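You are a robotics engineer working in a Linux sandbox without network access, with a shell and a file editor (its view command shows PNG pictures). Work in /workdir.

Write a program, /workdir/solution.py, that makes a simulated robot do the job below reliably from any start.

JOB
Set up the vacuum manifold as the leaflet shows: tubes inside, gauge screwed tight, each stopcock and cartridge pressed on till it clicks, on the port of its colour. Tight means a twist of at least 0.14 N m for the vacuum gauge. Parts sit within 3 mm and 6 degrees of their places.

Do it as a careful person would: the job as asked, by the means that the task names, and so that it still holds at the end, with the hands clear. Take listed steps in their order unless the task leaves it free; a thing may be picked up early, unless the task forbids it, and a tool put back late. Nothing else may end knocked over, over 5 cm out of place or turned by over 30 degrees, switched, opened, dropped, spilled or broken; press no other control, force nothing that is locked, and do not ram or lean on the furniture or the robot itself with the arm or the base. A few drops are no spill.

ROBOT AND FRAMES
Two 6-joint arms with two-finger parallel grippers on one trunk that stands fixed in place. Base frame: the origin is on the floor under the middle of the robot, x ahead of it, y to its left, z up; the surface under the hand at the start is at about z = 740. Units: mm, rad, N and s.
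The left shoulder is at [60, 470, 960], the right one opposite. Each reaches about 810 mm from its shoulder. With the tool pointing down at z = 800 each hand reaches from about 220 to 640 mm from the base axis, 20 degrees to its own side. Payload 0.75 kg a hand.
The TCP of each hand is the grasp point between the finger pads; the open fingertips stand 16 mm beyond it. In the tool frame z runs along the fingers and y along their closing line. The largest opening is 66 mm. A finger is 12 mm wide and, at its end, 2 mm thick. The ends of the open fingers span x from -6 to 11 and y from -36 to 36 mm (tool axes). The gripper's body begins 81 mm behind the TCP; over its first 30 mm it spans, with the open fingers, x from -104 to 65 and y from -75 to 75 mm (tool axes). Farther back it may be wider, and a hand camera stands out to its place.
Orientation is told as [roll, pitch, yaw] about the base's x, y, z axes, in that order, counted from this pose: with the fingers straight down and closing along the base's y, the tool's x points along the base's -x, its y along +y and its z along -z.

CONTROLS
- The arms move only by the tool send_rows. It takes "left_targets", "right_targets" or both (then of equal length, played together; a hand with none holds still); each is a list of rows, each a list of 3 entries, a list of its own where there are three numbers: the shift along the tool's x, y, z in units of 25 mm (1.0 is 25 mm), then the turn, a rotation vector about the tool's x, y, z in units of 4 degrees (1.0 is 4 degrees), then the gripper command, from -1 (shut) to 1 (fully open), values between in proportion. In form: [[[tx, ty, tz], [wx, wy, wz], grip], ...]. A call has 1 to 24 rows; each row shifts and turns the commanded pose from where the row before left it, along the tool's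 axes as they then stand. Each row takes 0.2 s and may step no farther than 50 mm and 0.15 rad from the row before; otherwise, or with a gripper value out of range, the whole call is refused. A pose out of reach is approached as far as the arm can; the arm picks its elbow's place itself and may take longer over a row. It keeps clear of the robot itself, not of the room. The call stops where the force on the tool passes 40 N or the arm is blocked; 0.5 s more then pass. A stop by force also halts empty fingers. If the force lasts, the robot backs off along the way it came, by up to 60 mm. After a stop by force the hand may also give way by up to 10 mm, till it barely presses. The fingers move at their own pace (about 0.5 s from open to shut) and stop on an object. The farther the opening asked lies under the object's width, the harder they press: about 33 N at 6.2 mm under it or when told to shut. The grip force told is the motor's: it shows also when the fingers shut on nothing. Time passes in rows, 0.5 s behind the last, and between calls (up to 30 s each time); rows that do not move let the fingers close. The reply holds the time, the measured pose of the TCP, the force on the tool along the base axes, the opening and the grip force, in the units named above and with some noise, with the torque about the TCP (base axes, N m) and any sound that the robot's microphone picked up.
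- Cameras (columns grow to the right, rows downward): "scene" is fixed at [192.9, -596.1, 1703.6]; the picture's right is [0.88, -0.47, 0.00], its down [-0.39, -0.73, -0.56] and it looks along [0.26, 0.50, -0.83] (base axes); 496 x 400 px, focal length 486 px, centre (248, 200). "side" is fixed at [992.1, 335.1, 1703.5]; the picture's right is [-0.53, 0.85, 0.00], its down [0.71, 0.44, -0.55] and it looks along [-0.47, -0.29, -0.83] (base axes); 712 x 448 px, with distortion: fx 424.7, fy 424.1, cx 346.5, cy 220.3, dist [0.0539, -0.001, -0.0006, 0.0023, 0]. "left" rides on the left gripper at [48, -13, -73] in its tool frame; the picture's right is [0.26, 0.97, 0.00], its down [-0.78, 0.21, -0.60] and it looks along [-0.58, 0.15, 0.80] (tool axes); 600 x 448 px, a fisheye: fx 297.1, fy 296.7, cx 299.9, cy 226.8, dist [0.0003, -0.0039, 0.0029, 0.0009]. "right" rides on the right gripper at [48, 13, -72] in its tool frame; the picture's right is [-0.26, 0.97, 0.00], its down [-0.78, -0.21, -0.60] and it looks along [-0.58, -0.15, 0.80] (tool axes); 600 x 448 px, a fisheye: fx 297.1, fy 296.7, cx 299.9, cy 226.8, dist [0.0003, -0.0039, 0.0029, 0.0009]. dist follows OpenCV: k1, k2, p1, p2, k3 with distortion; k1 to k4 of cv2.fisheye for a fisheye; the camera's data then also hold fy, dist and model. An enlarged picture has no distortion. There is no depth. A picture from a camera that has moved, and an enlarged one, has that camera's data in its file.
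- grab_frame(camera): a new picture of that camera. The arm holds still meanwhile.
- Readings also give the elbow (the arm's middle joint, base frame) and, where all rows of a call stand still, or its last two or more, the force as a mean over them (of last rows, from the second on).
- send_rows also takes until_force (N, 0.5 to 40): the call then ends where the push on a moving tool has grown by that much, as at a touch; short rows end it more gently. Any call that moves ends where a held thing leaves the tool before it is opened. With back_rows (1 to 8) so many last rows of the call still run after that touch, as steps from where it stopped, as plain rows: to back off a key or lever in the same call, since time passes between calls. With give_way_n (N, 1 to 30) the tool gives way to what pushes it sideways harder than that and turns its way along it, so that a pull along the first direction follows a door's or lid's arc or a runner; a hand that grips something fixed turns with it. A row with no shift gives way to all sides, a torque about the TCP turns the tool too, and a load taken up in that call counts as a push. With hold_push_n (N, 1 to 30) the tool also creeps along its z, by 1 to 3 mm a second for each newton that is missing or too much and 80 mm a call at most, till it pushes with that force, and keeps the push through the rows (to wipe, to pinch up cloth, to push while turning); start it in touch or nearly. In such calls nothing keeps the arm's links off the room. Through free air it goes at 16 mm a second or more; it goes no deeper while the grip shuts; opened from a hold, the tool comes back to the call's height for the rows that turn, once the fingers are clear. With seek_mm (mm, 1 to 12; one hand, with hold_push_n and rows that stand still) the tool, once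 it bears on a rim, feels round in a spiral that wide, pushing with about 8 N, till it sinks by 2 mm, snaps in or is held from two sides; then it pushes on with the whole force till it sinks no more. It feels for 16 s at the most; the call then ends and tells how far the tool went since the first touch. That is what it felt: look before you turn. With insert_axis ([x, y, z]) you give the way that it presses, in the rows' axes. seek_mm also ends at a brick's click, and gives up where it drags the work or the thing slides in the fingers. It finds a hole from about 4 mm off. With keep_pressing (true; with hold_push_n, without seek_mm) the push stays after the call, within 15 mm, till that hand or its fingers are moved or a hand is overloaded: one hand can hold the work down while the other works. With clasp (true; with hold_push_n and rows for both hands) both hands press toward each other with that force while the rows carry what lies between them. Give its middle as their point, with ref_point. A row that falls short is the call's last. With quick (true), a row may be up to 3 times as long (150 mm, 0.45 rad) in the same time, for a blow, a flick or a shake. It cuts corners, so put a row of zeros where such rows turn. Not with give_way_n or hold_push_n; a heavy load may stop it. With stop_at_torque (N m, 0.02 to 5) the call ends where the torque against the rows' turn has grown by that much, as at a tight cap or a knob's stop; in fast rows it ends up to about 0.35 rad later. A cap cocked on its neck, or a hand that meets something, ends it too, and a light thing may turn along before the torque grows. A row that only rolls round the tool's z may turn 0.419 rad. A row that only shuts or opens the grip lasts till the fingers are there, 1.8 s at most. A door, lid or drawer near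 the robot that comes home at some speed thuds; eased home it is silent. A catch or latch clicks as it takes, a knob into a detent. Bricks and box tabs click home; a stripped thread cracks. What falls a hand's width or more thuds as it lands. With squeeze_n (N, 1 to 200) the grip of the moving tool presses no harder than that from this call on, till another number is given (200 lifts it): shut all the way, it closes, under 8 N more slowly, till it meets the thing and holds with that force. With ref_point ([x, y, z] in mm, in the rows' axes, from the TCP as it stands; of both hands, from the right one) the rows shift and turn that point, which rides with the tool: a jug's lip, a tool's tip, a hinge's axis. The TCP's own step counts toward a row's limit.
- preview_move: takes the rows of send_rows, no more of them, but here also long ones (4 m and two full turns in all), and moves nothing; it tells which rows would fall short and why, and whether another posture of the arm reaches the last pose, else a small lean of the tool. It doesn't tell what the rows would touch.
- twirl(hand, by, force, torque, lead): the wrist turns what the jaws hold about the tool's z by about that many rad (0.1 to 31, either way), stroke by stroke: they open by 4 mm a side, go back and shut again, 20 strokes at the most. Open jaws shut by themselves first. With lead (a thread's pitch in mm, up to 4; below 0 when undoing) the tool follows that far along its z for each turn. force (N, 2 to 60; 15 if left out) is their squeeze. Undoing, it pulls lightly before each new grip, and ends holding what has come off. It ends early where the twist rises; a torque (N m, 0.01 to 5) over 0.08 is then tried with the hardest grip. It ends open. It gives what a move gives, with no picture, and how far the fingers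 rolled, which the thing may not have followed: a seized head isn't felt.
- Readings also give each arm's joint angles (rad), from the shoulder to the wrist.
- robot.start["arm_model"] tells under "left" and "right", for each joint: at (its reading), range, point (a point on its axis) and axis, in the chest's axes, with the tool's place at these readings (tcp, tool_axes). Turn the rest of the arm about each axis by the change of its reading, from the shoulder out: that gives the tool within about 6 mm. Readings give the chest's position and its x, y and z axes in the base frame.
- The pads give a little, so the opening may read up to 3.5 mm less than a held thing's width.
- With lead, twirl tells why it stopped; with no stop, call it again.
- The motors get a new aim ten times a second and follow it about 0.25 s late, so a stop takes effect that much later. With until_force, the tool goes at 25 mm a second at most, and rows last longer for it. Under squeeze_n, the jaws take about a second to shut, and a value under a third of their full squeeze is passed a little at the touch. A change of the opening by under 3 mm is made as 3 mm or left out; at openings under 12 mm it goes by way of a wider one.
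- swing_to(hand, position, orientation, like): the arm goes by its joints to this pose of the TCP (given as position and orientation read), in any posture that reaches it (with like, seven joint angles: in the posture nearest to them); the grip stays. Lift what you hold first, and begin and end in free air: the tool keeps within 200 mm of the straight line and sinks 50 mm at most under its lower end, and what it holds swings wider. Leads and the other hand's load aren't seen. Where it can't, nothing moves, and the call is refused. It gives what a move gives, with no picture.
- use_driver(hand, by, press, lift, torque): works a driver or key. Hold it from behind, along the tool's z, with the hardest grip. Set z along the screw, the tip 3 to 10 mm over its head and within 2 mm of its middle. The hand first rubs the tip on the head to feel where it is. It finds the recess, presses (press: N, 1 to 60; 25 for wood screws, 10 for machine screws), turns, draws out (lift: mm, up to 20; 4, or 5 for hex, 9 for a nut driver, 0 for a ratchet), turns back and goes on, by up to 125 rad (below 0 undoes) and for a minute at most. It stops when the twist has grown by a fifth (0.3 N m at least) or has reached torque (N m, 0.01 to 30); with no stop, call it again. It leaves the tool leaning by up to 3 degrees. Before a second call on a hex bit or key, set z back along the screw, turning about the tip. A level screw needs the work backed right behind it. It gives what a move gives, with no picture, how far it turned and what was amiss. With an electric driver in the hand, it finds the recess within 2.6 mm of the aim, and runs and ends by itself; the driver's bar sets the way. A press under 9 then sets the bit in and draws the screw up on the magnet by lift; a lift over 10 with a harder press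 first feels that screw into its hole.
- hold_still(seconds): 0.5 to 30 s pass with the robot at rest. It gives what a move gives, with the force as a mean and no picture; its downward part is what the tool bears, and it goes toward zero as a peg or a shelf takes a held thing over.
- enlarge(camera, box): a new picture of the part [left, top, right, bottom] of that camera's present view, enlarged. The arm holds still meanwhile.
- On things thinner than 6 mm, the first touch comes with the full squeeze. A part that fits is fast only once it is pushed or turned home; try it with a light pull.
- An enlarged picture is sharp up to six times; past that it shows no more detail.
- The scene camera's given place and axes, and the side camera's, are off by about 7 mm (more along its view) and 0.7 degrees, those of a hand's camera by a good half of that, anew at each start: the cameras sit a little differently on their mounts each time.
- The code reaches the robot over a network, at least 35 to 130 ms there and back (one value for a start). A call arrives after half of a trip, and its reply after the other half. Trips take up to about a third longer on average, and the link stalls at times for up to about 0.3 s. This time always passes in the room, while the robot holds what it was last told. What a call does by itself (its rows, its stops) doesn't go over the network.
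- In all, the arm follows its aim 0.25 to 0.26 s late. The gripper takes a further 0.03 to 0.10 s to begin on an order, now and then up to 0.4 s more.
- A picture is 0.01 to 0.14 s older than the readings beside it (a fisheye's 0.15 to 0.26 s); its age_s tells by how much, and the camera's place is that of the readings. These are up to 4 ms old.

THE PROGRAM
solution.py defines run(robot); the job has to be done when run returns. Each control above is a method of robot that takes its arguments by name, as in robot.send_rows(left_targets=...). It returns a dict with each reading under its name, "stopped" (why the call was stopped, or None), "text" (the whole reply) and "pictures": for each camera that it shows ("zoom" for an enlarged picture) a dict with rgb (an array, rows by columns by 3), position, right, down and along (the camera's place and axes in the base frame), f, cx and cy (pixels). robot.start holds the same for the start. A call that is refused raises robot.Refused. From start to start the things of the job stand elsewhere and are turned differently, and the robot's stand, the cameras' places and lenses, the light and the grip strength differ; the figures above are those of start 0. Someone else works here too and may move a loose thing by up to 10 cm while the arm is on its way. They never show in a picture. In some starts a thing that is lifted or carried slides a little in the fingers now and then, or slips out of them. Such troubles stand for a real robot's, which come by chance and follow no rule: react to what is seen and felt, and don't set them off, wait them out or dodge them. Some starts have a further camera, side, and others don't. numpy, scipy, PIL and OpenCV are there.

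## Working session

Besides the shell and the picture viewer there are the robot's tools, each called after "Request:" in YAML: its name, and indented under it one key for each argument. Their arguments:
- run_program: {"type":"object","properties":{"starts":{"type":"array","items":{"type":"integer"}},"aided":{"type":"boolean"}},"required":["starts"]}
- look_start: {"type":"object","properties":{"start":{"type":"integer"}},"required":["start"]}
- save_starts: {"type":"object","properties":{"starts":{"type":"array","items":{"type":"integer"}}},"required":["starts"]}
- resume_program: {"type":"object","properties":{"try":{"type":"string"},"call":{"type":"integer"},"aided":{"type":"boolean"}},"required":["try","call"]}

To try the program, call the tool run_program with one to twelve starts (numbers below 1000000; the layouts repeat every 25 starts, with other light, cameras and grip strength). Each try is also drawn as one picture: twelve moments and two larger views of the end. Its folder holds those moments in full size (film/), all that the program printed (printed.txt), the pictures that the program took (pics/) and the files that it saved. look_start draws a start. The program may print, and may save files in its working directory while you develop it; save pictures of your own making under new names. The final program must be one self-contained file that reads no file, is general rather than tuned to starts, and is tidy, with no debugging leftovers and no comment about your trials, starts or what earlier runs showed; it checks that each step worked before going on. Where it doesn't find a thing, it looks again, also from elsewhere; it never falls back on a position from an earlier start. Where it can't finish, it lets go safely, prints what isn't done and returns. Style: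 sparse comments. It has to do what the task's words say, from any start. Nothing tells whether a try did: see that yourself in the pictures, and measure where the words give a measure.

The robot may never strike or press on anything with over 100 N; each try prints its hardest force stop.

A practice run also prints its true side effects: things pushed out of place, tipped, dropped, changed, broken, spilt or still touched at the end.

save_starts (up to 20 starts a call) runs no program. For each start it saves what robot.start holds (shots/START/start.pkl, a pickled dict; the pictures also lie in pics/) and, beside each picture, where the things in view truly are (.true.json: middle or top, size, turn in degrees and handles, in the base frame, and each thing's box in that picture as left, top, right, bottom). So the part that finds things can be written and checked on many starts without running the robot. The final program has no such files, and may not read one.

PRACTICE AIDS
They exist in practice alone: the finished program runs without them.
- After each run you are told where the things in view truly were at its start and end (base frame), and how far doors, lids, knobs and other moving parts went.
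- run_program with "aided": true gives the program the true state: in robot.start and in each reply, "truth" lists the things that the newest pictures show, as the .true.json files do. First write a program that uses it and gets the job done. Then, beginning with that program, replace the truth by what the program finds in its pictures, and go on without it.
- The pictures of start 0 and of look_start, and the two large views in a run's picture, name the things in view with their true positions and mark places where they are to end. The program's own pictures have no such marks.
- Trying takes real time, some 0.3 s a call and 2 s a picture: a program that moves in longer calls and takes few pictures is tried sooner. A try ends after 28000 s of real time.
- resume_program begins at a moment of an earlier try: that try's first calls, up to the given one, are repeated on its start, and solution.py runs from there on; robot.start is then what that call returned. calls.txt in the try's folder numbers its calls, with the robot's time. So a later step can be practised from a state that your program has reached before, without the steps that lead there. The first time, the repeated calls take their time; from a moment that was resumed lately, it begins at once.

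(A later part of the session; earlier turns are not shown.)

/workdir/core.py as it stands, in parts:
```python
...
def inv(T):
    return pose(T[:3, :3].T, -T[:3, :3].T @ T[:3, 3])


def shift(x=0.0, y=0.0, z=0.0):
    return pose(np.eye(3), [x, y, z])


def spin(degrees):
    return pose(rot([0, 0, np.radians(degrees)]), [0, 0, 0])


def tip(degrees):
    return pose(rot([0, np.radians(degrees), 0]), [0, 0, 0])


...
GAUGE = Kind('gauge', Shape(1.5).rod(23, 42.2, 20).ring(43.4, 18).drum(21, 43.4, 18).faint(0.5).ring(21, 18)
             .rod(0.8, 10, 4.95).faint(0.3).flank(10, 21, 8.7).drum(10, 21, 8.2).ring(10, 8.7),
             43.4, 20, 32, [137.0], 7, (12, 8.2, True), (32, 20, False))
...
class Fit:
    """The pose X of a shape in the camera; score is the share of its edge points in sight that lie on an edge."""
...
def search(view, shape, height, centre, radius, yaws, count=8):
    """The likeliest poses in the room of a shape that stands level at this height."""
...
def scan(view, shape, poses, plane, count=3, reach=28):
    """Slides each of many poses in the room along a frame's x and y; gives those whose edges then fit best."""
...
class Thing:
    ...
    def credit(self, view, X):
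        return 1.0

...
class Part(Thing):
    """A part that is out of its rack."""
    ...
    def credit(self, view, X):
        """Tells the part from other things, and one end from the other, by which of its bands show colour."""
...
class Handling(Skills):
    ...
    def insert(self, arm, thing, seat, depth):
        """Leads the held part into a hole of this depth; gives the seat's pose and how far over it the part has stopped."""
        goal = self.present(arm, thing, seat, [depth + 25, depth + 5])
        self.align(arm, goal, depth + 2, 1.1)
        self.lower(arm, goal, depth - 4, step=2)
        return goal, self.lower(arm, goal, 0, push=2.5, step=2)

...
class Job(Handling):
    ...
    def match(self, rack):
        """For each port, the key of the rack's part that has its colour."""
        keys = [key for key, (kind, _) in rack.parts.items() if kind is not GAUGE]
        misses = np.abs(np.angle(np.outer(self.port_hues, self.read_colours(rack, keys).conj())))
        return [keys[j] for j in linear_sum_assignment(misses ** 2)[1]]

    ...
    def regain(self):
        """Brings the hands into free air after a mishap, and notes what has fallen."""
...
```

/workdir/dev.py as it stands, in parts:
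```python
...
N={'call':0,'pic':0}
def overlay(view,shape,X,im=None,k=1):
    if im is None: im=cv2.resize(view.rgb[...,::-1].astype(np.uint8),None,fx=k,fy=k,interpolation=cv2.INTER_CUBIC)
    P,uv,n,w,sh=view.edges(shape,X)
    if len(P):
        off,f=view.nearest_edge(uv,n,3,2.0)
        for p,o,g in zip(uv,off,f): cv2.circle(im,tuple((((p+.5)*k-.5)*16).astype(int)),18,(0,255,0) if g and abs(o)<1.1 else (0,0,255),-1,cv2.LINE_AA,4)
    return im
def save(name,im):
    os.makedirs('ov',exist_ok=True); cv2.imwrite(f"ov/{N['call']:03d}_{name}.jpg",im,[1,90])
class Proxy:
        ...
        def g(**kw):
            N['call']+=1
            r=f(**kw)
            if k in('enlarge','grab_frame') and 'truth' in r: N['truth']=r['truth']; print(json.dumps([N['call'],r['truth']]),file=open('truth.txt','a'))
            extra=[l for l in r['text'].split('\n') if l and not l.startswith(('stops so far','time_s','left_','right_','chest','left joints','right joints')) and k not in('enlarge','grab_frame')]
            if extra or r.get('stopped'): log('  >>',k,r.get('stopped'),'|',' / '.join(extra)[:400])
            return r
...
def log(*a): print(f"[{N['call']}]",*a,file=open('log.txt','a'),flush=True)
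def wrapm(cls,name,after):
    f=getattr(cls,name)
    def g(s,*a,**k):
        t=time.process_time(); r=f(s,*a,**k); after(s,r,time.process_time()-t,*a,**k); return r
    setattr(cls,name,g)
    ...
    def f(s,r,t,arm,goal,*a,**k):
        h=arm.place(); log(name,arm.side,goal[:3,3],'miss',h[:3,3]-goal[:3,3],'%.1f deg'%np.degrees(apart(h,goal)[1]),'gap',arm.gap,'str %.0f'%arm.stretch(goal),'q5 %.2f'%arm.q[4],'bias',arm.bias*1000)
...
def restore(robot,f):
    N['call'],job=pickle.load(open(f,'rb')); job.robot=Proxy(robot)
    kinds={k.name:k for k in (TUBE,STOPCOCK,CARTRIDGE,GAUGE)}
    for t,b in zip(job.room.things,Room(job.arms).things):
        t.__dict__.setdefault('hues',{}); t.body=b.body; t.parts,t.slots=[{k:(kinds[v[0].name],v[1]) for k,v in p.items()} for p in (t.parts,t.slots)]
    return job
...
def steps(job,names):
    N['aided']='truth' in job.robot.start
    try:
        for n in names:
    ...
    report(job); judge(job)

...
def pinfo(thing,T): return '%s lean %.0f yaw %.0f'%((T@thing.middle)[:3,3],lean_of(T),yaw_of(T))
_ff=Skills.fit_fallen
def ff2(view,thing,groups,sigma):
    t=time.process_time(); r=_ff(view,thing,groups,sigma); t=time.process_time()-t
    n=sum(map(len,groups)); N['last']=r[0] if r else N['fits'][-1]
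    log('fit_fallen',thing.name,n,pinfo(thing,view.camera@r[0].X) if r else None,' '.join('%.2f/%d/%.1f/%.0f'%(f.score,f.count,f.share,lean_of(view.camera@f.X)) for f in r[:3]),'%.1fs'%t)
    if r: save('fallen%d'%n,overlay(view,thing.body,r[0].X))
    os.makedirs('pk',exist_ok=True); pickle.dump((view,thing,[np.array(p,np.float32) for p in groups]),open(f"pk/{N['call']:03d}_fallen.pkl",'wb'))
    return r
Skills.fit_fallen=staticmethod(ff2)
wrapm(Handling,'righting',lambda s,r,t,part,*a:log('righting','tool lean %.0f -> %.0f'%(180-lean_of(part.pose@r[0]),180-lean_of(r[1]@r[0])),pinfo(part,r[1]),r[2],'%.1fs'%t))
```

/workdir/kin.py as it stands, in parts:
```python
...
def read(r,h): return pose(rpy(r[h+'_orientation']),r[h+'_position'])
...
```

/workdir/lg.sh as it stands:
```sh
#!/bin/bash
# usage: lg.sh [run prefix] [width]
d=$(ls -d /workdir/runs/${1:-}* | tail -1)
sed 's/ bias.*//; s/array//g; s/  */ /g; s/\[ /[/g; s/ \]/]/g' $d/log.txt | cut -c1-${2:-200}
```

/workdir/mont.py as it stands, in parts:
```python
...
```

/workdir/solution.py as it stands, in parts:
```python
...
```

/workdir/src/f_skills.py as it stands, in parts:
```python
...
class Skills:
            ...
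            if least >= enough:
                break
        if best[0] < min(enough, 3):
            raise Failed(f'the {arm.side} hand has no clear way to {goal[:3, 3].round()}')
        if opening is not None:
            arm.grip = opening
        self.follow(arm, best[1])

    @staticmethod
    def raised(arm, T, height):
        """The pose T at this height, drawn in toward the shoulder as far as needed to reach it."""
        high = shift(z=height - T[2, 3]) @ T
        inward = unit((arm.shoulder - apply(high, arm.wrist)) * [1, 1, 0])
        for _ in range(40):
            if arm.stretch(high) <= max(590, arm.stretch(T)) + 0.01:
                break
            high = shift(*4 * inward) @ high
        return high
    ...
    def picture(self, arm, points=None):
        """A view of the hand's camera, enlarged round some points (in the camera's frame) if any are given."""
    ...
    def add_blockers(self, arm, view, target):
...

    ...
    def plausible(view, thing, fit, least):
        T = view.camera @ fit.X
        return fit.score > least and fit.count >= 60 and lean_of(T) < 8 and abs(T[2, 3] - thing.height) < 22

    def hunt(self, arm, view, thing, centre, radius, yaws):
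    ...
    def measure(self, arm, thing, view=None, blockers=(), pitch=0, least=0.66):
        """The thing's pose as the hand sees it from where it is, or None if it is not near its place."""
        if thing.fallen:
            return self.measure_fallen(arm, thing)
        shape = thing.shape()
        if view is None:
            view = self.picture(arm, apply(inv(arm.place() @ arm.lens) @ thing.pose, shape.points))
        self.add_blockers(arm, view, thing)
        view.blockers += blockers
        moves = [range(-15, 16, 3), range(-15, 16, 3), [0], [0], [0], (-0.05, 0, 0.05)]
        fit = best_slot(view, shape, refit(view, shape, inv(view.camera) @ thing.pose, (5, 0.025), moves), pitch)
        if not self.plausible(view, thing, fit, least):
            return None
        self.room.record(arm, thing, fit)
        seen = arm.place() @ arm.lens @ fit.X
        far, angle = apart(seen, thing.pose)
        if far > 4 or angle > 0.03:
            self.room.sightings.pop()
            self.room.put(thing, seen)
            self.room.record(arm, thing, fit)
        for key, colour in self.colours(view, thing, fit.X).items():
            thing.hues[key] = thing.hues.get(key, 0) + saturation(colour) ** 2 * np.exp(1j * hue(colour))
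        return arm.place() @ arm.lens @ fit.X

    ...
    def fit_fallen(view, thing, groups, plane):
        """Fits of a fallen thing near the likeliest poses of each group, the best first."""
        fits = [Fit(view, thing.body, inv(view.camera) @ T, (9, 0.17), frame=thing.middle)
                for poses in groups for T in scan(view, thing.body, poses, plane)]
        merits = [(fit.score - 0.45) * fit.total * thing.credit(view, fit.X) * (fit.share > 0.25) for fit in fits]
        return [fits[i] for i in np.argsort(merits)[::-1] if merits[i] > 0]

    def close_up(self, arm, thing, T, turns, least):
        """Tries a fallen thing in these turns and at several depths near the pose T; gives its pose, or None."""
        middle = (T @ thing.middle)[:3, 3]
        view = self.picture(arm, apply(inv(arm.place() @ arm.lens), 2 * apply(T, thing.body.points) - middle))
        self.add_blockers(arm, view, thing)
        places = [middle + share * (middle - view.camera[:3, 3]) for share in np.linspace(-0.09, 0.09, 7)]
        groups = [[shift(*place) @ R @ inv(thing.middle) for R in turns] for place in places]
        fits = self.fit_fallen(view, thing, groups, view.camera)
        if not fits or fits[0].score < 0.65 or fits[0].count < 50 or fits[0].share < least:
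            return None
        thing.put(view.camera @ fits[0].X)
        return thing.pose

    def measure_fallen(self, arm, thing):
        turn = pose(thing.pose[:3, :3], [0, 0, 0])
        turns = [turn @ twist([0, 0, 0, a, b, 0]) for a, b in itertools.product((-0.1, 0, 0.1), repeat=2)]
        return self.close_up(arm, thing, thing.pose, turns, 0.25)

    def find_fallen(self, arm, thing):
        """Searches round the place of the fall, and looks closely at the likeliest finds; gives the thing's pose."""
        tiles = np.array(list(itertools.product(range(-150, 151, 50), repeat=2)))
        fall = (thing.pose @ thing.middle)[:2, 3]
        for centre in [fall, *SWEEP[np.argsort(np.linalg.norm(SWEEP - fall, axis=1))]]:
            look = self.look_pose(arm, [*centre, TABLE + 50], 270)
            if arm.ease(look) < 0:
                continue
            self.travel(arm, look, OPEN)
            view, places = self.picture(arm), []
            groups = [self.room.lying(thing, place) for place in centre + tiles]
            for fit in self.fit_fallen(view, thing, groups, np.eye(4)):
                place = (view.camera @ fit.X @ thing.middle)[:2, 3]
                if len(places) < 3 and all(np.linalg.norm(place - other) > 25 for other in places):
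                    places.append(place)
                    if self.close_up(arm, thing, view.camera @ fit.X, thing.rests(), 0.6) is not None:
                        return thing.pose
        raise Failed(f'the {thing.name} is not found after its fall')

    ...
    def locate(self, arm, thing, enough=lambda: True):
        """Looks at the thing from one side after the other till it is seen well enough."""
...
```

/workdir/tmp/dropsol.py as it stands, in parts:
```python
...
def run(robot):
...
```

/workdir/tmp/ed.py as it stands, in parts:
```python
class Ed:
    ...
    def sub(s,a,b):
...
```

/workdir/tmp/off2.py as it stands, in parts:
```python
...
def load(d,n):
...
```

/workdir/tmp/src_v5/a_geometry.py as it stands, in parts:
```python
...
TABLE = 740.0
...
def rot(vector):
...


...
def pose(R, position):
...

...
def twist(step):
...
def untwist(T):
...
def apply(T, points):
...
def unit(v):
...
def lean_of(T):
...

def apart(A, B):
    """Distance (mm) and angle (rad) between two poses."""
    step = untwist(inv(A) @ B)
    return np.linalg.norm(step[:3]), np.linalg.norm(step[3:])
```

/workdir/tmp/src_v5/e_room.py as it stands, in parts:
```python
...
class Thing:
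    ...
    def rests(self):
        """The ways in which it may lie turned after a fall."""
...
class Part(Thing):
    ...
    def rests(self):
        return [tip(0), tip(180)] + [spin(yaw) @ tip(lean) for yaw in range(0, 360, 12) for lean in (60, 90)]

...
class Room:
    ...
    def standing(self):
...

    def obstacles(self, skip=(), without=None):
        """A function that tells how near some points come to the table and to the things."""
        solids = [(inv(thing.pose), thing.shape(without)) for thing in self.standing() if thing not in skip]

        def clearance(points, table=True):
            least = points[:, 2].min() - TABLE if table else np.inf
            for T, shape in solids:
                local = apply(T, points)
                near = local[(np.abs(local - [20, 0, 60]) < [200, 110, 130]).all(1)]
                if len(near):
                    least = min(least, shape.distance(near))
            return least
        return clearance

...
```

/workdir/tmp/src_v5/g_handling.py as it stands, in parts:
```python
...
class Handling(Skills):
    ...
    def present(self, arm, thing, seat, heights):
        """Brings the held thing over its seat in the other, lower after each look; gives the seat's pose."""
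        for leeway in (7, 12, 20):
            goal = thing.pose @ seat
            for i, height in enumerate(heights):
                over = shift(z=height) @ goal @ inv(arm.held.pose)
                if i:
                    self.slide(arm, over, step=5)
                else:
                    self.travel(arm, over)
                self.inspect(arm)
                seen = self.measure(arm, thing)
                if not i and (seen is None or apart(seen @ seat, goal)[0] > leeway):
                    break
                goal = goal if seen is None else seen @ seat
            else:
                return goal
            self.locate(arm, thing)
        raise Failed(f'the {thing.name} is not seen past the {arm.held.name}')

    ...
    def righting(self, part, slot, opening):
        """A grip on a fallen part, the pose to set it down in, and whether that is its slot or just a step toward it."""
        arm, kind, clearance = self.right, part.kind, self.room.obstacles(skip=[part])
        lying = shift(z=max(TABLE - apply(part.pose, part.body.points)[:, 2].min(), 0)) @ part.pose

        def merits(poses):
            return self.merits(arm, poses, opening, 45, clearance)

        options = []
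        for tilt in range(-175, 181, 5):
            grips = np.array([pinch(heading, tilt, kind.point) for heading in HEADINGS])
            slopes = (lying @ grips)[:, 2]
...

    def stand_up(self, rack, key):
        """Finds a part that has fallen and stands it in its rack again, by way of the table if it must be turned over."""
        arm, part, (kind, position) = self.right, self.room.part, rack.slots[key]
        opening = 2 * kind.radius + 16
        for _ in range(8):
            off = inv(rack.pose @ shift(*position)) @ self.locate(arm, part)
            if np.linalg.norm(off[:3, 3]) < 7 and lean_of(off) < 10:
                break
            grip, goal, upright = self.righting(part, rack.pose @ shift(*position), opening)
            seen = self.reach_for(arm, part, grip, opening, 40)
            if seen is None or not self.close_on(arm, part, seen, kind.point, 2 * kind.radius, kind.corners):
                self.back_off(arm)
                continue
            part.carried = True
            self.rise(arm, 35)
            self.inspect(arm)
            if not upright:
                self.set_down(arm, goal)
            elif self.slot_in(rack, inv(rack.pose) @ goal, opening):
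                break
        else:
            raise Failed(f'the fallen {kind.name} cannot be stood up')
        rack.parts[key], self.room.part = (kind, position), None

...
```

View /workdir/tmp/a.png

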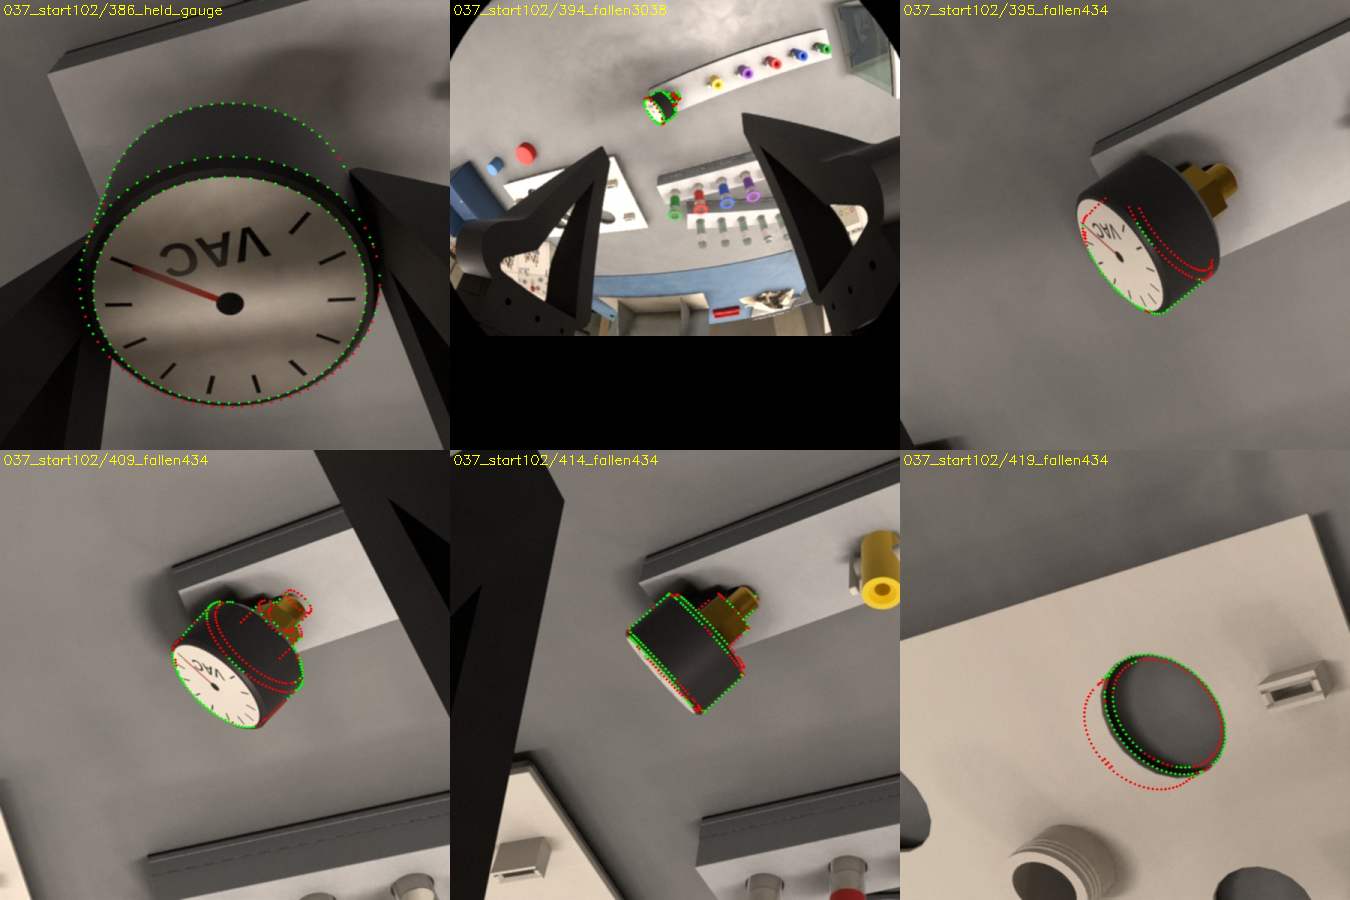

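```bash
cd /workdir && cat > tmp/fr8.py <<'EOF'
import sys,pickle,time; sys.path.insert(0,'/workdir')
import core; from core import *
from dev import overlay,pinfo
import numpy as np
d='runs/037_start102/pk/'
for n in sys.argv[1:]:
    view,thing,groups=pickle.load(open(d+n+'_fallen.pkl','rb'))
    thing=Part(GAUGE)
    for mode in ('blk','free'):
        if mode=='free': view.blockers=view.blockers[:1]
        places=[(np.array(g[0],float)@thing.middle)[:3,3] for g in groups]
        for leans in ((60,90),(45,60,75,90,105)):
            turns=[spin(y)@tip(l) for y in range(0,360,12) for l in leans]
            gs=[[shift(*p)@R@inv(thing.middle) for R in turns] for p in places]
            t=time.time()
            fits=[Fit(view, thing.body, inv(view.camera) @ T, (9, 0.17), frame=thing.middle) for poses in gs for T in scan(view, thing.body, poses, view.camera)]
            fits.sort(key=lambda f:-(f.score-.45)*f.total)
            print(n,mode,len(leans),[(pinfo(thing,view.camera@f.X),'%.2f/%d/%.1f cr %.1f'%(f.score,f.count,f.share,thing.credit(view,f.X))) for f in fits[:2]],'%.1f'%(time.time()-t))
    cv2.imwrite('tmp/f%s.jpg'%n,overlay(view,thing.body,fits[0].X))
EOF
cd tmp && mkdir -p w && cd .. && python3 tmp/fr8.py 395 409 414 | cut -c1-220; python3 mont.py tmp/f395.jpg tmp/f409.jpg tmp/f414.jpg -o tmp/a.png -c 3 -s 450
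```

```text
395 blk 2 [('[ 431.2 -396.6  747.8] lean 97 yaw 119', '0.49/59/0.5 cr 0.7'), ('[ 424.1 -391.5  762.1] lean 57 yaw -84', '0.46/108/0.9 cr 1.0')] 4.6
395 blk 5 [('[ 420.7 -392.4  772. ] lean 51 yaw -71', '0.88/226/1.0 cr 1.0'), ('[ 420.9 -392.4  771.4] lean 51 yaw -84', '0.85/218/1.0 cr 1.0')] 9.3
395 free 2 [('[ 420.4 -391.4  773.6] lean 57 yaw -84', '0.43/109/1.0 cr 1.0'), ('[ 422.9 -391.9  759.3] lean 58 yaw -72', '0.41/109/1.0 cr 1.0')] 1.4
395 free 5 [('[ 420.7 -392.4  772. ] lean 51 yaw -71', '0.88/226/1.0 cr 1.0'), ('[ 420.9 -392.4  771.6] lean 51 yaw -84', '0.85/218/1.0 cr 1.0')] 2.5
409 blk 2 [('[ 441.  -389.3  751.3] lean 97 yaw 143', '0.56/84/0.6 cr 0.0'), ('[ 434.2 -387.2  755.7] lean 58 yaw -72', '0.52/92/0.7 cr 0.7')] 4.7
409 blk 5 [('[ 423.  -392.3  770.1] lean 51 yaw -84', '0.87/207/1.0 cr 1.0'), ('[ 422.  -392.4  771.1] lean 51 yaw -71', '0.86/204/1.0 cr 1.0')] 9.6
409 free 2 [('[ 429.5 -389.5  763.7] lean 55 yaw -84', '0.51/121/1.0 cr 1.0'), ('[ 419.9 -391.8  772.8] lean 94 yaw 134', '0.48/114/1.0 cr 1.0')] 1.6
409 free 5 [('[ 422.9 -392.3  770.2] lean 51 yaw -71', '0.88/210/1.0 cr 1.0'), ('[ 422.4 -392.4  770.7] lean 51 yaw -84', '0.87/211/1.0 cr 1.0')] 2.7
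414 blk 2 [('[ 417.6 -397.1  766.1] lean 53 yaw -72', '0.61/128/0.9 cr 1.0'), ('[ 448.1 -413.7  735.9] lean 53 yaw -84', '0.63/81/0.6 cr 0.7')] 4.8
414 blk 5 [('[ 417.6 -397.6  766.9] lean 51 yaw -84', '0.82/185/0.9 cr 1.0'), ('[ 418.2 -397.9  766.4] lean 51 yaw -84', '0.80/177/0.9 cr 1.0')] 9.0
414 free 2 [('[ 416.8 -396.2  766.7] lean 55 yaw -72', '0.55/113/1.0 cr 1.0'), ('[ 417.3 -396.2  765.8] lean 56 yaw -72', '0.53/111/1.0 cr 1.0')] 1.6
414 free 5 [('[ 417.9 -397.8  766.6] lean 51 yaw -84', '0.80/197/1.0 cr 1.0'), ('[ 417.5 -397.6  767. ] lean 51 yaw -84', '0.81/196/1.0 cr 1.0')] 2.8
```

View /workdir/tmp/a.png

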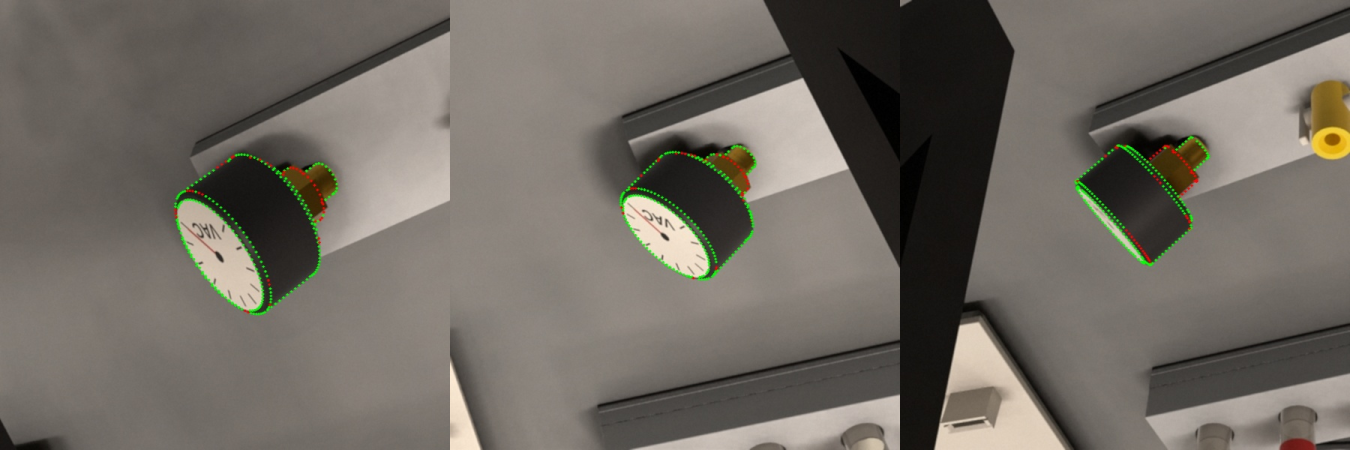

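```bash
cd /workdir && for s in 87 102; do echo "--- $s"; ./lg.sh 037_start$s 150 | awk '/===== put_cock/,/===== put_cart/' | grep -v "slide\|checkpoint" | sed -n 1,48p; done
```

```text
--- 87
[643] ===== put_cock:0
[644] travel right [353.5 -212.7 922.7] miss [-0.3 2.1 -1.1] 0.3 deg gap 65.9 str 424 q5 1.15
[645] measure right stopcock rack (([393. , -218.9, 739.9]), -86.8, 'lean 0.8') sc 0.90 sh 0.98 n 492 d [0.1 0. -0.2] [0.8 0.1 -0.4] 1.0s
[645] colours [125.4 -133. 1.8 -85.9 52.1] [19.3 34.2 47.1 26.2 38.1]
[645] match [('stopcock', 2), ('stopcock', 4), ('stopcock', 0), ('stopcock', 1), ('stopcock', 3)] [2.1 49.9 124.5 -133.9 -86.2] [1.8 52.1 125.4 -133. 
[647] travel right [392.2 -225.7 812.] miss [-0.3 -0.9 -1.6] 0.1 deg gap 65.9 str 347 q5 0.60
[648] measure right stopcock rack (([392.3, -218.5, 739.4]), -86.6, 'lean 0.4') sc 0.88 sh 0.83 n 286 d [-0.6 -0.5 -0.6] [0.4 0.2 -0.2] 0.9s
[651] measure right stopcock rack (([392.2, -218.2, 740.1]), -86.6, 'lean 0.2') sc 0.76 sh 0.73 n 233 d [-0.8 -0.9 -0.] [-0.1 -0.3 -0.2] 0.9s
[652] jaws [('right', 0.0, 12.8, 27.1, ([392.1, -225.8, 781.]))]
[654] lever 0.5
[654] inspect stopcock True sc 0.88 sh 0.63 n 53 pinch [-1.4 -0.1 11.7] tip d [-0.3 -0.1 -0.1] rot [-0.2 -0.1 -0.4] lean 0.7 gap 12.8 0.4s
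[654] took ('stopcock', 2) 2.3s
[656] DROP stopcock [392.2 -218.3 765.9]
[656] RETRY Lost('test drop')
[657] jaws [('right', 21.0, 21.0, 0.1, ([391.8, -226.6, 799.5]))]
[658] jaws [('right', 41.0, 40.9, 0.1, ([391.6, -227.2, 799.5]))]
[663] travel right [349.5 -211.3 972.5] miss [0.6 -0.3 4.1] 0.4 deg gap 65.9 str 443 q5 1.31
[664] fit_fallen stopcock 3782 [402.3 -306.6 751.1] lean 60 yaw 132 0.83/29/1.0/60 0.80/28/1.0/55 0.92/23/1.0/178 9.7s
[665] fit_fallen stopcock 434 [394.2 -299.9 767.6] lean 2 yaw -0 1.00/25/0.3/2 0.68/39/0.7/4 0.62/35/0.7/176 2.5s
[666] fit_fallen stopcock 434 [386.1 -181.6 767.3] lean 4 yaw 0 0.67/40/0.8/4 0.71/42/0.8/177 0.57/23/0.4/57 2.5s
[667] fit_fallen stopcock 434 [392. -222.5 758.2] lean 3 yaw 0 0.93/39/0.6/3 0.87/40/0.7/1 0.89/39/0.6/2 2.7s
[668] travel right [387.2 -143.2 972.5] miss [-0.2 -0.6 -0.1] 0.1 deg gap 65.9 str 510 q5 1.41
[669] fit_fallen stopcock 4712 [400.3 -308.4 750.6] lean 53 yaw 108 0.93/28/1.0/53 0.93/27/1.0/53 0.78/31/1.0/58 9.8s
[670] fit_fallen stopcock 434 [395.8 -298.4 770.6] lean 2 yaw -0 0.94/49/0.7/2 0.94/45/0.7/178 1.00/16/0.3/1 2.6s
[671] fit_fallen stopcock 434 None 2.0s
[672] fit_fallen stopcock 434 [392.5 -222.9 763.5] lean 3 yaw 0 0.94/44/0.7/3 0.94/44/0.7/2 0.92/44/0.8/1 2.7s
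[673] travel right [387.2 -293.2 972.5] miss [0.6 0.8 0.5] 0.2 deg gap 65.9 str 429 q5 1.29
[674] fit_fallen stopcock 3038 [579.4 -278. 746.6] lean 90 yaw 179 0.72/23/1.0/90 0.72/23/1.0/55 0.75/21/1.0/174 8.4s
[675] fit_fallen stopcock 434 None 2.3s
[676] fit_fallen stopcock 434 [387.6 -138.8 768.1] lean 180 yaw 180 0.95/38/0.5/180 0.79/41/0.7/2 0.51/25/0.6/60 2.6s
[677] fit_fallen stopcock 434 [391.3 -218.6 768.8] lean 178 yaw 180 0.96/43/0.8/178 0.98/41/0.8/4 0.88/45/0.8/3 2.7s
[678] travel right [237.2 -143.2 972.5] miss [0.2 -0.5 1.9] 0.4 deg gap 65.9 str 428 q5 1.29
[679] fit_fallen stopcock 4712 [398.5 -139.5 752.9] lean 58 yaw 180 0.91/30/1.0/58 0.88/29/1.0/57 0.88/28/1.0/57 10.1s
[680] fit_fallen stopcock 434 [392.2 -140.5 761.9] lean 60 yaw 168 0.75/18/0.3/60 0.65/15/0.3/58 0.47/39/1.0/3 2.3s
[681] fit_fallen stopcock 434 [392.6 -179.4 763.6] lean 58 yaw 168 0.69/20/0.3/58 2.5s
[682] fit_fallen stopcock 434 [399.8 -221.8 759.8] lean 2 yaw 0 0.96/51/0.6/2 0.94/47/0.6/2 0.79/46/0.7/1 2.7s
[682] RETRY Failed('the fallen stopcock is out of reach')
[685] travel right [357. -214.9 972.5] miss [-1.1 0.8 1.] 0.3 deg gap 65.9 str 446 q5 1.32
[686] fit_fallen stopcock 3782 [396.4 -220.8 750.8] lean 4 yaw -0 0.93/26/1.0/4 0.83/24/1.0/2 0.88/22/1.0/177 9.5s
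[687] fit_fallen stopcock 434 [392.1 -220.5 762.9] lean 3 yaw 0 0.96/44/0.7/3 0.88/45/0.7/2 0.90/43/0.7/1 2.4s
[688] fit_fallen stopcock 434 [386.3 -180.1 773.3] lean 178 yaw -180 0.80/20/0.3/178 0.68/17/0.3/57 0.55/22/0.4/58 2.6s
[689] fit_fallen stopcock 434 [385. -140.3 768.1] lean 1 yaw 0 0.88/53/0.8/1 0.78/40/0.8/178 0.58/15/0.3/55 2.7s
[689] righting tool lean 25 -> 25 [392.8 -218.8 769.2] lean 0 yaw -86 True 0.8s
[691] travel right [384.4 -145.2 822.] miss [1.5 -1.4 -0.5] 0.2 deg gap 65.9 str 399 q5 0.56
[692] fit_fallen stopcock 63 [387.7 -141.4 771.2] lean 3 yaw -0 0.56/30/0.6/3 0.49/42/1.0/6 0.8s
[692] measure right stopcock FAIL sc 0.56 sh 0.64 n 30 d [2.6 -2.1 3.1] [-2.4 -0.1 -0.1] 0.8s
[694] travel right [342.3 -133.4 972.5] miss [0.1 0.3 1.4] 0.5 deg gap 65.9 str 489 q5 1.38
[695] fit_fallen stopcock 4712 [400.6 -266.8 753.1] lean 59 yaw 120 0.90/28/1.0/59 0.93/27/1.0/3 0.85/29/1.0/52 10.4s
--- 102
[695] ===== put_cock:0
[696] travel right [353.7 -238. 921.8] miss [0.4 -0.8 -0.4] 0.3 deg gap 65.8 str 409 q5 1.11
[697] measure right stopcock rack (([392.5, -246.2, 740.1]), -79.8, 'lean 0.1') sc 0.90 sh 0.96 n 470 d [0.5 -0.7 -0.1] [0.1 -0. -0.] 1.6s
[697] colours [124.8 -133.4 2. -86.7 49.6] [18.5 34.6 49.4 31.5 55.6]
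[697] match [('stopcock', 2), ('stopcock', 4), ('stopcock', 0), ('stopcock', 1), ('stopcock', 3)] [1.7 50. 125. -133.8 -85.8] [2. 49.6 124.8 -133.4 -8
[699] travel right [393. -251.8 812.6] miss [0.9 -0.5 -0.2] 0.4 deg gap 65.8 str 354 q5 0.65
[700] measure right stopcock rack (([392.8, -245.6, 740.3]), -79.8, 'lean 0.1') sc 0.91 sh 0.85 n 293 d [-0.6 0.1 0.2] [0.1 -0.1 -0.1] 0.9s
[703] measure right stopcock rack (([392.8, -245.5, 740.7]), -79.8, 'lean 0.4') sc 0.81 sh 0.69 n 255 d [-0.1 -0.1 0.3] [-0.4 -0.3 -0.] 0.8s
[705] jaws [('right', 0.0, 12.8, 33.2, ([393.2, -250.4, 784.3]))]
[707] lever 1.0
[707] inspect stopcock True sc 0.92 sh 0.66 n 56 pinch [1.3 -0. 12.6] tip d [-0.1 0. -0.] rot [-0.6 0.1 -0.8] lean 0.7 gap 12.8 0.4s
[707] took ('stopcock', 2) 2.3s
[709] DROP stopcock [392.2 -245.6 781.7]
[709] RETRY Lost('test drop')
[710] jaws [('right', 20.9, 20.9, 0.1, ([392.7, -250.1, 818.7]))]
[711] jaws [('right', 40.9, 40.9, 0.1, ([392.5, -250.2, 818.7]))]
[716] travel right [349.8 -236.8 971.6] miss [-1.5 -0.5 1.6] 0.5 deg gap 65.8 str 429 q5 1.27
[717] fit_fallen stopcock 3782 [389.2 -205.7 749.9] lean 2 yaw -0 0.94/30/1.0/2 0.97/29/1.0/178 0.74/23/1.0/62 9.7s
[718] fit_fallen stopcock 434 [380.2 -208.4 770.5] lean 177 yaw -180 0.75/27/0.6/177 0.72/26/0.5/3 0.62/23/0.4/59 2.5s
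[719] fit_fallen stopcock 434 [388.6 -248. 765.1] lean 2 yaw -0 0.92/48/0.7/2 0.51/25/0.5/57 0.49/38/0.8/62 2.5s
[720] fit_fallen stopcock 434 [344.1 -84.1 882.5] lean 63 yaw -96 0.56/37/1.0/63 0.56/28/0.7/59 0.52/36/1.0/3 2.9s
[721] travel right [387.3 -291.4 971.6] miss [-0.3 -0.4 0.] 0.5 deg gap 65.8 str 430 q5 1.27
[722] fit_fallen stopcock 3038 [416.6 -386.3 754.1] lean 59 yaw 48 0.83/29/1.0/59 0.80/20/1.0/180 0.71/24/1.0/93 9.7s
[723] fit_fallen stopcock 434 [416.6 -380.8 754.4] lean 59 yaw -84 0.68/21/0.3/59 0.47/43/1.0/60 2.6s
[724] fit_fallen stopcock 434 [395.5 -286. 768.5] lean 1 yaw 0 0.87/54/0.9/1 0.89/51/0.8/179 0.96/25/0.4/179 2.5s
[724] righting tool lean 20 -> 20 [392.8 -245.5 769.5] lean 0 yaw -80 True 0.6s
[725] travel right [392.1 -283.9 822.8] miss [-1.1 0.4 -0.1] 0.4 deg gap 65.8 str 358 q5 0.69
[726] fit_fallen stopcock 63 [398.5 -285.1 769.6] lean 1 yaw -0 0.82/53/0.7/1 0.88/23/0.3/2 0.65/44/0.7/2 0.8s
[726] measure right stopcock (([398.5, -284.9, 747.6]), -0.0, 'lean 0.7') sc 0.82 sh 0.72 n 53 d [3.2 1.2 1.1] [1. -0.6 0.] 0.9s
[729] fit_fallen stopcock 63 [398.1 -284.4 770.5] lean 1 yaw -0 1.00/25/0.3/1 1.00/23/0.3/2 0.57/39/0.8/2 0.8s
[729] measure right stopcock FAIL sc 1.00 sh 0.27 n 25 d [-0.1 0.8 0.8] [0.1 -0.8 -0.] 0.8s
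[730] jaws [('right', 0.0, 12.8, 33.1, ([394.5, -283.7, 783.8]))]
[732] lever None
[732] inspect stopcock True sc 0.98 sh 0.65 n 59 pinch [-0.9 -0. 11.8] tip d [-0.7 -0.7 -0.1] rot [1.4 0.1 -0.5] lean 1.1 gap 12.8 0.2s
[733] travel right [394.3 -240.9 817.3] miss [0.6 0.3 0.5] 0.2 deg gap 12.8 str 459 q5 1.22
[734] lever None
[734] inspect stopcock True sc 0.95 sh 0.65 n 57 pinch [-0.8 -0. 11.7] tip d [0.1 -0.1 -0.1] rot [0.1 0.1 -0.] lean 0.3 gap 12.8 0.2s
[735] measure right stopcock rack (([392. , -245.4, 741.2]), -79.4, 'lean 0.4') sc 0.86 sh 0.56 n 258 d [-0.6 -1.6 0.7] [-0.5 0.1 0.4] 0.7s
[737] lever None
[737] inspect stopcock True sc 0.95 sh 0.66 n 58 pinch [-0.9 0. 11.5] tip d [-1.2 -0.2 0.1] rot [0.5 -2.7 -0.3] lean 2.3 gap 12.8 0.2s
[738] measure right stopcock rack (([392.1, -245.5, 740.5]), -79.5, 'lean 0.4') sc 0.88 sh 0.52 n 252 d [-0.1 -0.9 0.] [-0.5 0.2 0.2] 0.7s
[745] lower to 5.0 push 0 got [-7.8 7. 23.] [2.2 1.5 0.3] F [-11.5 -5.1 16.4] gap 12.5
[746] lower to 0 push 2.5 got [-9.3 7.7 16.6] [2.2 1.5 0.2] F [-3.5 2.2 19.1] gap 12.5
[748] travel right [393.6 -241.3 817.1] miss [2. 1.7 2.8] 0.9 deg gap 12.5 str 450 q5 1.16
[749] lever -48.0
[749] inspect stopcock True sc 0.96 sh 0.56 n 46 pinch [-3. 0.1 2.7] tip d [-9.2 0.6 -7.6] rot [6.4 -16.8 47.1] lean 15.8 gap 12.5 0.4s
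[750] measure right stopcock rack (([393.2, -245.5, 741.1]), -79.3, 'lean 0.2') sc 0.86 sh 0.55 n 263 d [0.3 0.7 0.7] [-0.3 -0. 0.3] 0.7s
[753] lever 0.0
```

```bash
cd /workdir && cat > tmp/slides.py <<'EOF'
import glob,re,collections,numpy as np
cnt=collections.Counter(); big=collections.defaultdict(list); slips=collections.defaultdict(list)
for f in sorted(glob.glob('runs/0[1-3]*/log.txt')):
    L=open(f).read().split('\n'); run=f.split('/')[1]
    prev=None
    for i,l in enumerate(L):
        m=re.search(r"Lost\('the (.*) has slipped",l)
        if m: slips[m.group(1)].append(run)
        m=re.match(r'\[\d+\] inspect (.*?) True sc (\S+) .* tip d \[(.*?)\] rot \[(.*?)\]',l)
        if m:
            # free-air: previous non-inspect line is a travel and the one before an inspect/took
            back=[x for x in L[max(0,i-5):i] if not ' lever ' in x]
            if back and ' travel ' in back[-1] and any(' took ' in b or ' inspect ' in b for b in back[-3:-1]):
                d=np.array(m.group(3).split(),float); r=np.array(m.group(4).split(),float)
                cnt[m.group(1)]+=1
                if np.linalg.norm(d)>2.5 or abs(r[1])>3: big[m.group(1)].append((run[:3]+'_'+run[9:],round(float(np.linalg.norm(d)),1),r[1]))
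print(cnt)
for k,v in big.items(): print(k,len(v),v[-14:])
print(dict(slips))
EOF
python3 tmp/slides.py | cut -c1-900
```

```text
Counter({'tube': 220, 'stopcock': 196, 'cartridge': 187, 'gauge': 108, 'tube carrier': 56, 'lid': 54})
stopcock 2 [('023_2', 4.0, np.float64(8.0)), ('035_77', 2.9, np.float64(2.2))]
tube 6 [('025_1', 2.8, np.float64(-1.3)), ('029_27', 6.7, np.float64(3.9)), ('029_30', 2.6, np.float64(-2.1)), ('035_77', 2.6, np.float64(2.3)), ('035_77', 3.6, np.float64(2.9)), ('035_79', 2.7, np.float64(1.6))]
gauge 4 [('026_7', 5.4, np.float64(0.0)), ('030_50', 6.9, np.float64(-0.2)), ('032_56', 3.6, np.float64(0.0)), ('033_56', 5.2, np.float64(1.7))]
cartridge 6 [('026_7', 3.8, np.float64(-6.2)), ('026_7', 2.2, np.float64(-6.2)), ('030_37', 8.3, np.float64(-13.1)), ('035_79', 2.3, np.float64(-3.3)), ('035_80', 3.1, np.float64(-3.7)), ('037_101', 5.3, np.float64(-6.0))]
tube carrier 1 [('029_25', 4.3, np.float64(-0.5))]
{'gauge': ['030_start35', '030_start35', '030_start52', '030_start52', '033_start56', '033_start58', '037_start102'], 'tube carrier': ['035_start59']}
```

```bash
cd /workdir && cp -r src tmp/src_v6 && PYTHONPATH=tmp python3 - <<'EOF'
from ed import Ed
e=Ed('src/a_geometry.py')
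e.sub('''def apart(A, B):''','''def nearly(T, angles):
    """The turn of the pose T, tipped by these angles about its x and y."""
    return [pose(T[:3, :3] @ rot([a, b, 0]), [0, 0, 0]) for a, b in itertools.product(angles, repeat=2)]


def apart(A, B):''')
e=Ed('src/e_room.py')
e.sub("for lean in (60, 90)]","for lean in (52, 90)]")
e.sub('''    def obstacles(self, skip=(), without=None):''','''    def mistaken(self, thing, eye, T):
        """Whether the eye has a like part, standing in its place, in line with the pose T."""
        sight = unit((T @ thing.middle)[:3, 3] - eye)
        return any(np.linalg.norm(np.cross((other.pose @ shift(*position) @ thing.middle)[:3, 3] - eye, sight)) < 9
                   for other in self.standing() for kind, position in other.parts.values() if kind.shape is thing.body)

    def obstacles(self, skip=(), without=None):''')
e=Ed('src/f_skills.py')
e.sub('''    @staticmethod
    def fit_fallen(view, thing, groups, plane):''','''    def fit_fallen(self, view, thing, groups, plane):''')
e.sub('''                for poses in groups for T in scan(view, thing.body, poses, plane)]
''','''                for poses in groups for T in scan(view, thing.body, poses, plane)]
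        fits = [fit for fit in fits if not self.room.mistaken(thing, view.camera[:3, 3], view.camera @ fit.X)]
''')
e.sub("fits[0].count < 50 or","fits[0].count < 40 or")
e.sub('''    def measure_fallen(self, arm, thing):
        turn = pose(thing.pose[:3, :3], [0, 0, 0])
        turns = [turn @ twist([0, 0, 0, a, b, 0]) for a, b in itertools.product((-0.1, 0, 0.1), repeat=2)]
        return self.close_up(arm, thing, thing.pose, turns, 0.25)

''','')
e.sub("return self.measure_fallen(arm, thing)","return self.close_up(arm, thing, thing.pose, nearly(thing.pose, (-0.1, 0, 0.1)), 0.25)")
e.sub('''                place = (view.camera @ fit.X @ thing.middle)[:2, 3]
''','''                T = view.camera @ fit.X
                place = (T @ thing.middle)[:2, 3]
''')
e.sub("if self.close_up(arm, thing, view.camera @ fit.X, thing.rests(), 0.6) is not None:","if self.close_up(arm, thing, T, thing.rests() + nearly(T, np.linspace(-0.3, 0.3, 5)), 0.6) is not None:")
e=Ed('src/g_handling.py')
e.sub('''        for leeway in (7, 12, 20):
            goal = thing.pose @ seat''','''        steady = False
        for leeway in (7, 12, 20):
            goal = thing.pose @ seat''')
e.sub("if not i and (seen is None or apart(seen @ seat, goal)[0] > leeway):","if not i and (not steady if seen is None else apart(seen @ seat, goal)[0] > leeway):")
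e.sub('''                return goal
            self.locate(arm, thing)
''','''                return goal
            steady = apart(self.locate(arm, thing) @ seat, goal)[0] < 4
''')
e.sub("max(TABLE - apply(part.pose, part.body.points)[:, 2].min(), 0)","max(TABLE + 2 - apply(part.pose, part.body.points)[:, 2].min(), 0)")
e.sub('''    def stand_up(self, rack, key):''','''    def stands_in(self, rack, key):
        """Looks whether a part stands in its slot."""
        arm, (kind, position) = self.right, rack.slots[key]
        slot = self.locate(arm, rack) @ shift(*position)
        X = inv(arm.place() @ arm.lens) @ slot
        view = self.picture(arm, apply(X, kind.corners))
        self.add_blockers(arm, view, self.room.part)
        fit = Fit(view, kind.shape, X, (1.5, 0.04), (7, 5, 4, 3, 3))
        return fit.score > 0.65 and fit.count > 25

    def stand_up(self, rack, key):''')
e.sub('''            off = inv(rack.pose @ shift(*position)) @ self.locate(arm, part)
            if np.linalg.norm(off[:3, 3]) < 7 and lean_of(off) < 10:
                break
''','''            if self.stands_in(rack, key):
                break
            self.locate(arm, part)
''')
d=Ed('dev.py')
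d.sub('''def ff2(view,thing,groups,sigma):
    t=time.process_time(); r=_ff(view,thing,groups,sigma)''','''def ff2(s,view,thing,groups,sigma):
    t=time.process_time(); r=_ff(s,view,thing,groups,sigma)''')
d.sub("Skills.fit_fallen=staticmethod(ff2)","""Skills.fit_fallen=ff2
def a_stands(s,r,t,rack,key):
    f=N['fits'][-1]; log('stands_in',key,r,'%.2f/%d/%.1f'%(f.score,f.count,f.share),untwist(inv(f.X0)@f.X)*[1,1,1,57,57,57]); save('slot',overlay(f.view,f.shape,f.X))
wrapm(Handling,'stands_in',a_stands)""")
EOF
./build.sh; cat tmp/ed.py; rm -rf runs/0[0-2]*/pics runs/03[0-6]*/pics; df -h . | tail -1
```

```text
class Ed:
    def __init__(s,f): s.f='/workdir/'+f; s.s=open(s.f).read()
    def sub(s,a,b):
        assert s.s.count(a)==1,(s.f,a,s.s.count(a)); s.s=s.s.replace(a,b); open(s.f,'w').write(s.s); return s
    def cut(s,a,b,new):
        i=s.s.index(a); j=s.s.index(b,i) if b else len(s.s); s.s=s.s[:i]+new+s.s[j:]; open(s.f,'w').write(s.s); return s
/dev/vda        252G   36G   47G  44% /
```

```bash
cd /workdir && ls runs/037_start100/*.pkl | xargs -n1 basename | tr '\n' ' '; ./lg.sh 037_start100 150 | awk '/===== put_gauge/,/===== put_cock/' | grep "RETRY\|DROP\|righting\|took" | head; sed -n 386,388p runs/037_start102/calls.txt | cut -c1-150
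cat > tmp/mkres.py <<'EOF'
import sys
run,ck,*names=sys.argv[1:]
open('/workdir/solution.py','w').write(f'''import sys; sys.path.insert(0,'/workdir')
from dev import *
def run(robot):
    job=restore(robot,'/workdir/runs/{run}/ck_{ck}.pkl')
    if {ck.startswith('retry')}:
        with suppress(Failed): job.regain()
    steps(job,{names})
''')
EOF
python3 tmp/mkres.py 037_start102 retry387 put_gauge; cat solution.py
```

```text
ck_draw_tank.pkl ck_prepare.pkl ck_put_carrier.pkl ck_put_lid.pkl ck_retry135.pkl ck_retry141.pkl ck_retry151.pkl ck_retry156.pkl ck_retry198.pkl ck_retry259.pkl ck_retry303.pkl ck_retry344.pkl ck_retry385.pkl ck_retry414.pkl ck_retry423.pkl ck_retry428.pkl ck_retry433.pkl ck_retry438.pkl ck_retry97.pkl [196] took ('gauge', 0) 1.7s
[198] DROP gauge [338.6 -346.2 842.]
[198] RETRY Lost('test drop')
[206] righting tool lean 40 -> 50 [420. -370.1 760.] lean 90 yaw -0 False 0.6s
[231] righting tool lean 45 -> 45 [340.7 -345.4 769.8] lean 0 yaw 172 True 0.2s
[259] RETRY Failed('the stopcock rack is not seen past the gauge')
[274] righting tool lean 45 -> 45 [340.5 -345.4 769.8] lean 0 yaw 172 True 0.2s
[303] RETRY Failed('the stopcock rack is not seen past the gauge')
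[318] righting tool lean 45 -> 45 [340.5 -345.4 769.8] lean 0 yaw 172 True 0.1s
[344] RETRY Failed('the stopcock rack is not seen past the gauge')
386 1292.8 s enlarge
387 1296.5 s send_rows
388 1298.3 s send_rows
import sys; sys.path.insert(0,'/workdir')
from dev import *
def run(robot):
    job=restore(robot,'/workdir/runs/037_start102/ck_retry387.pkl')
    if True:
        with suppress(Failed): job.regain()
    steps(job,['put_gauge'])
```

Request:
resume_program:
  try: "037_start102"
  call: 387
  aided: true

```text
start 102: the program ran to its end; ended at 1527 s after 88 calls; force stops 0; side effects: none; picture: runs/038_start102/film.png
truly, at the start (base frame, mm): manifold tank middle [473.0, 26.0, 793.0], turned -81.0 degrees; tube carrier middle [389.0, 352.0, 786.0], turned -68.0 degrees; manifold lid middle [635.0, 360.0, 763.0], turned -90.0 degrees; collection tube middle [690.0, -227.0, 787.0], turned -101.0 degrees; collection tube middle [682.0, -266.0, 787.0], turned -101.0 degrees; collection tube middle [674.0, -306.0, 787.0], turned -101.0 degrees; collection tube middle [666.0, -345.0, 787.0], turned -101.0 degrees; collection tube middle [658.0, -384.0, 787.0], turned -101.0 degrees; red stopcock middle [396.0, -243.0, 764.0], turned -79.0 degrees; red cartridge middle [575.0, -374.0, 782.0], turned -85.0 degrees; yellow stopcock middle [411.0, -321.0, 764.0], turned -79.0 degrees; yellow cartridge middle [566.0, -255.0, 782.0], turned -85.0 degrees; green stopcock middle [381.0, -164.0, 764.0], turned -79.0 degrees; green cartridge middle [579.0, -414.0, 782.0], turned -85.0 degrees; blue stopcock middle [388.0, -204.0, 764.0], turned -79.0 degrees; blue cartridge middle [572.0, -334.0, 782.0], turned -85.0 degrees
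truly, at the end (base frame, mm): manifold tank middle [338.0, 21.0, 793.0], turned -75.0 degrees; tube carrier middle [335.0, 19.0, 794.0], turned -75.0 degrees; manifold lid middle [338.0, 21.0, 855.0], turned -75.0 degrees; collection tube middle [690.0, -227.0, 787.0], turned -101.0 degrees; collection tube middle [682.0, -266.0, 787.0], turned -101.0 degrees; collection tube middle [674.0, -306.0, 787.0], turned -101.0 degrees; collection tube middle [666.0, -345.0, 787.0], turned -101.0 degrees; collection tube middle [659.0, -384.0, 787.0], turned -88.0 degrees; red stopcock middle [395.0, -243.0, 764.0], turned -79.0 degrees; red cartridge middle [575.0, -374.0, 782.0], turned -85.0 degrees; yellow stopcock middle [410.0, -322.0, 764.0], turned -79.0 degrees; yellow cartridge middle [566.0, -255.0, 782.0], turned -85.0 degrees; green stopcock middle [380.0, -164.0, 764.0], turned -79.0 degrees; green cartridge middle [579.0, -414.0, 782.0], turned -85.0 degrees; blue stopcock middle [388.0, -204.0, 764.0], turned -79.0 degrees; blue cartridge middle [572.0, -334.0, 782.0], turned -85.0 degrees
JUDGE ('BAD', 17, ['tube carrier', 'vacuum gauge unseen', 'red stopcock', 'red cartridge', 'yellow stopcock']) worst 581.2 mm 4 deg yaws [-4.0, -4.0, -4.0, -4.0] calls 475
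```

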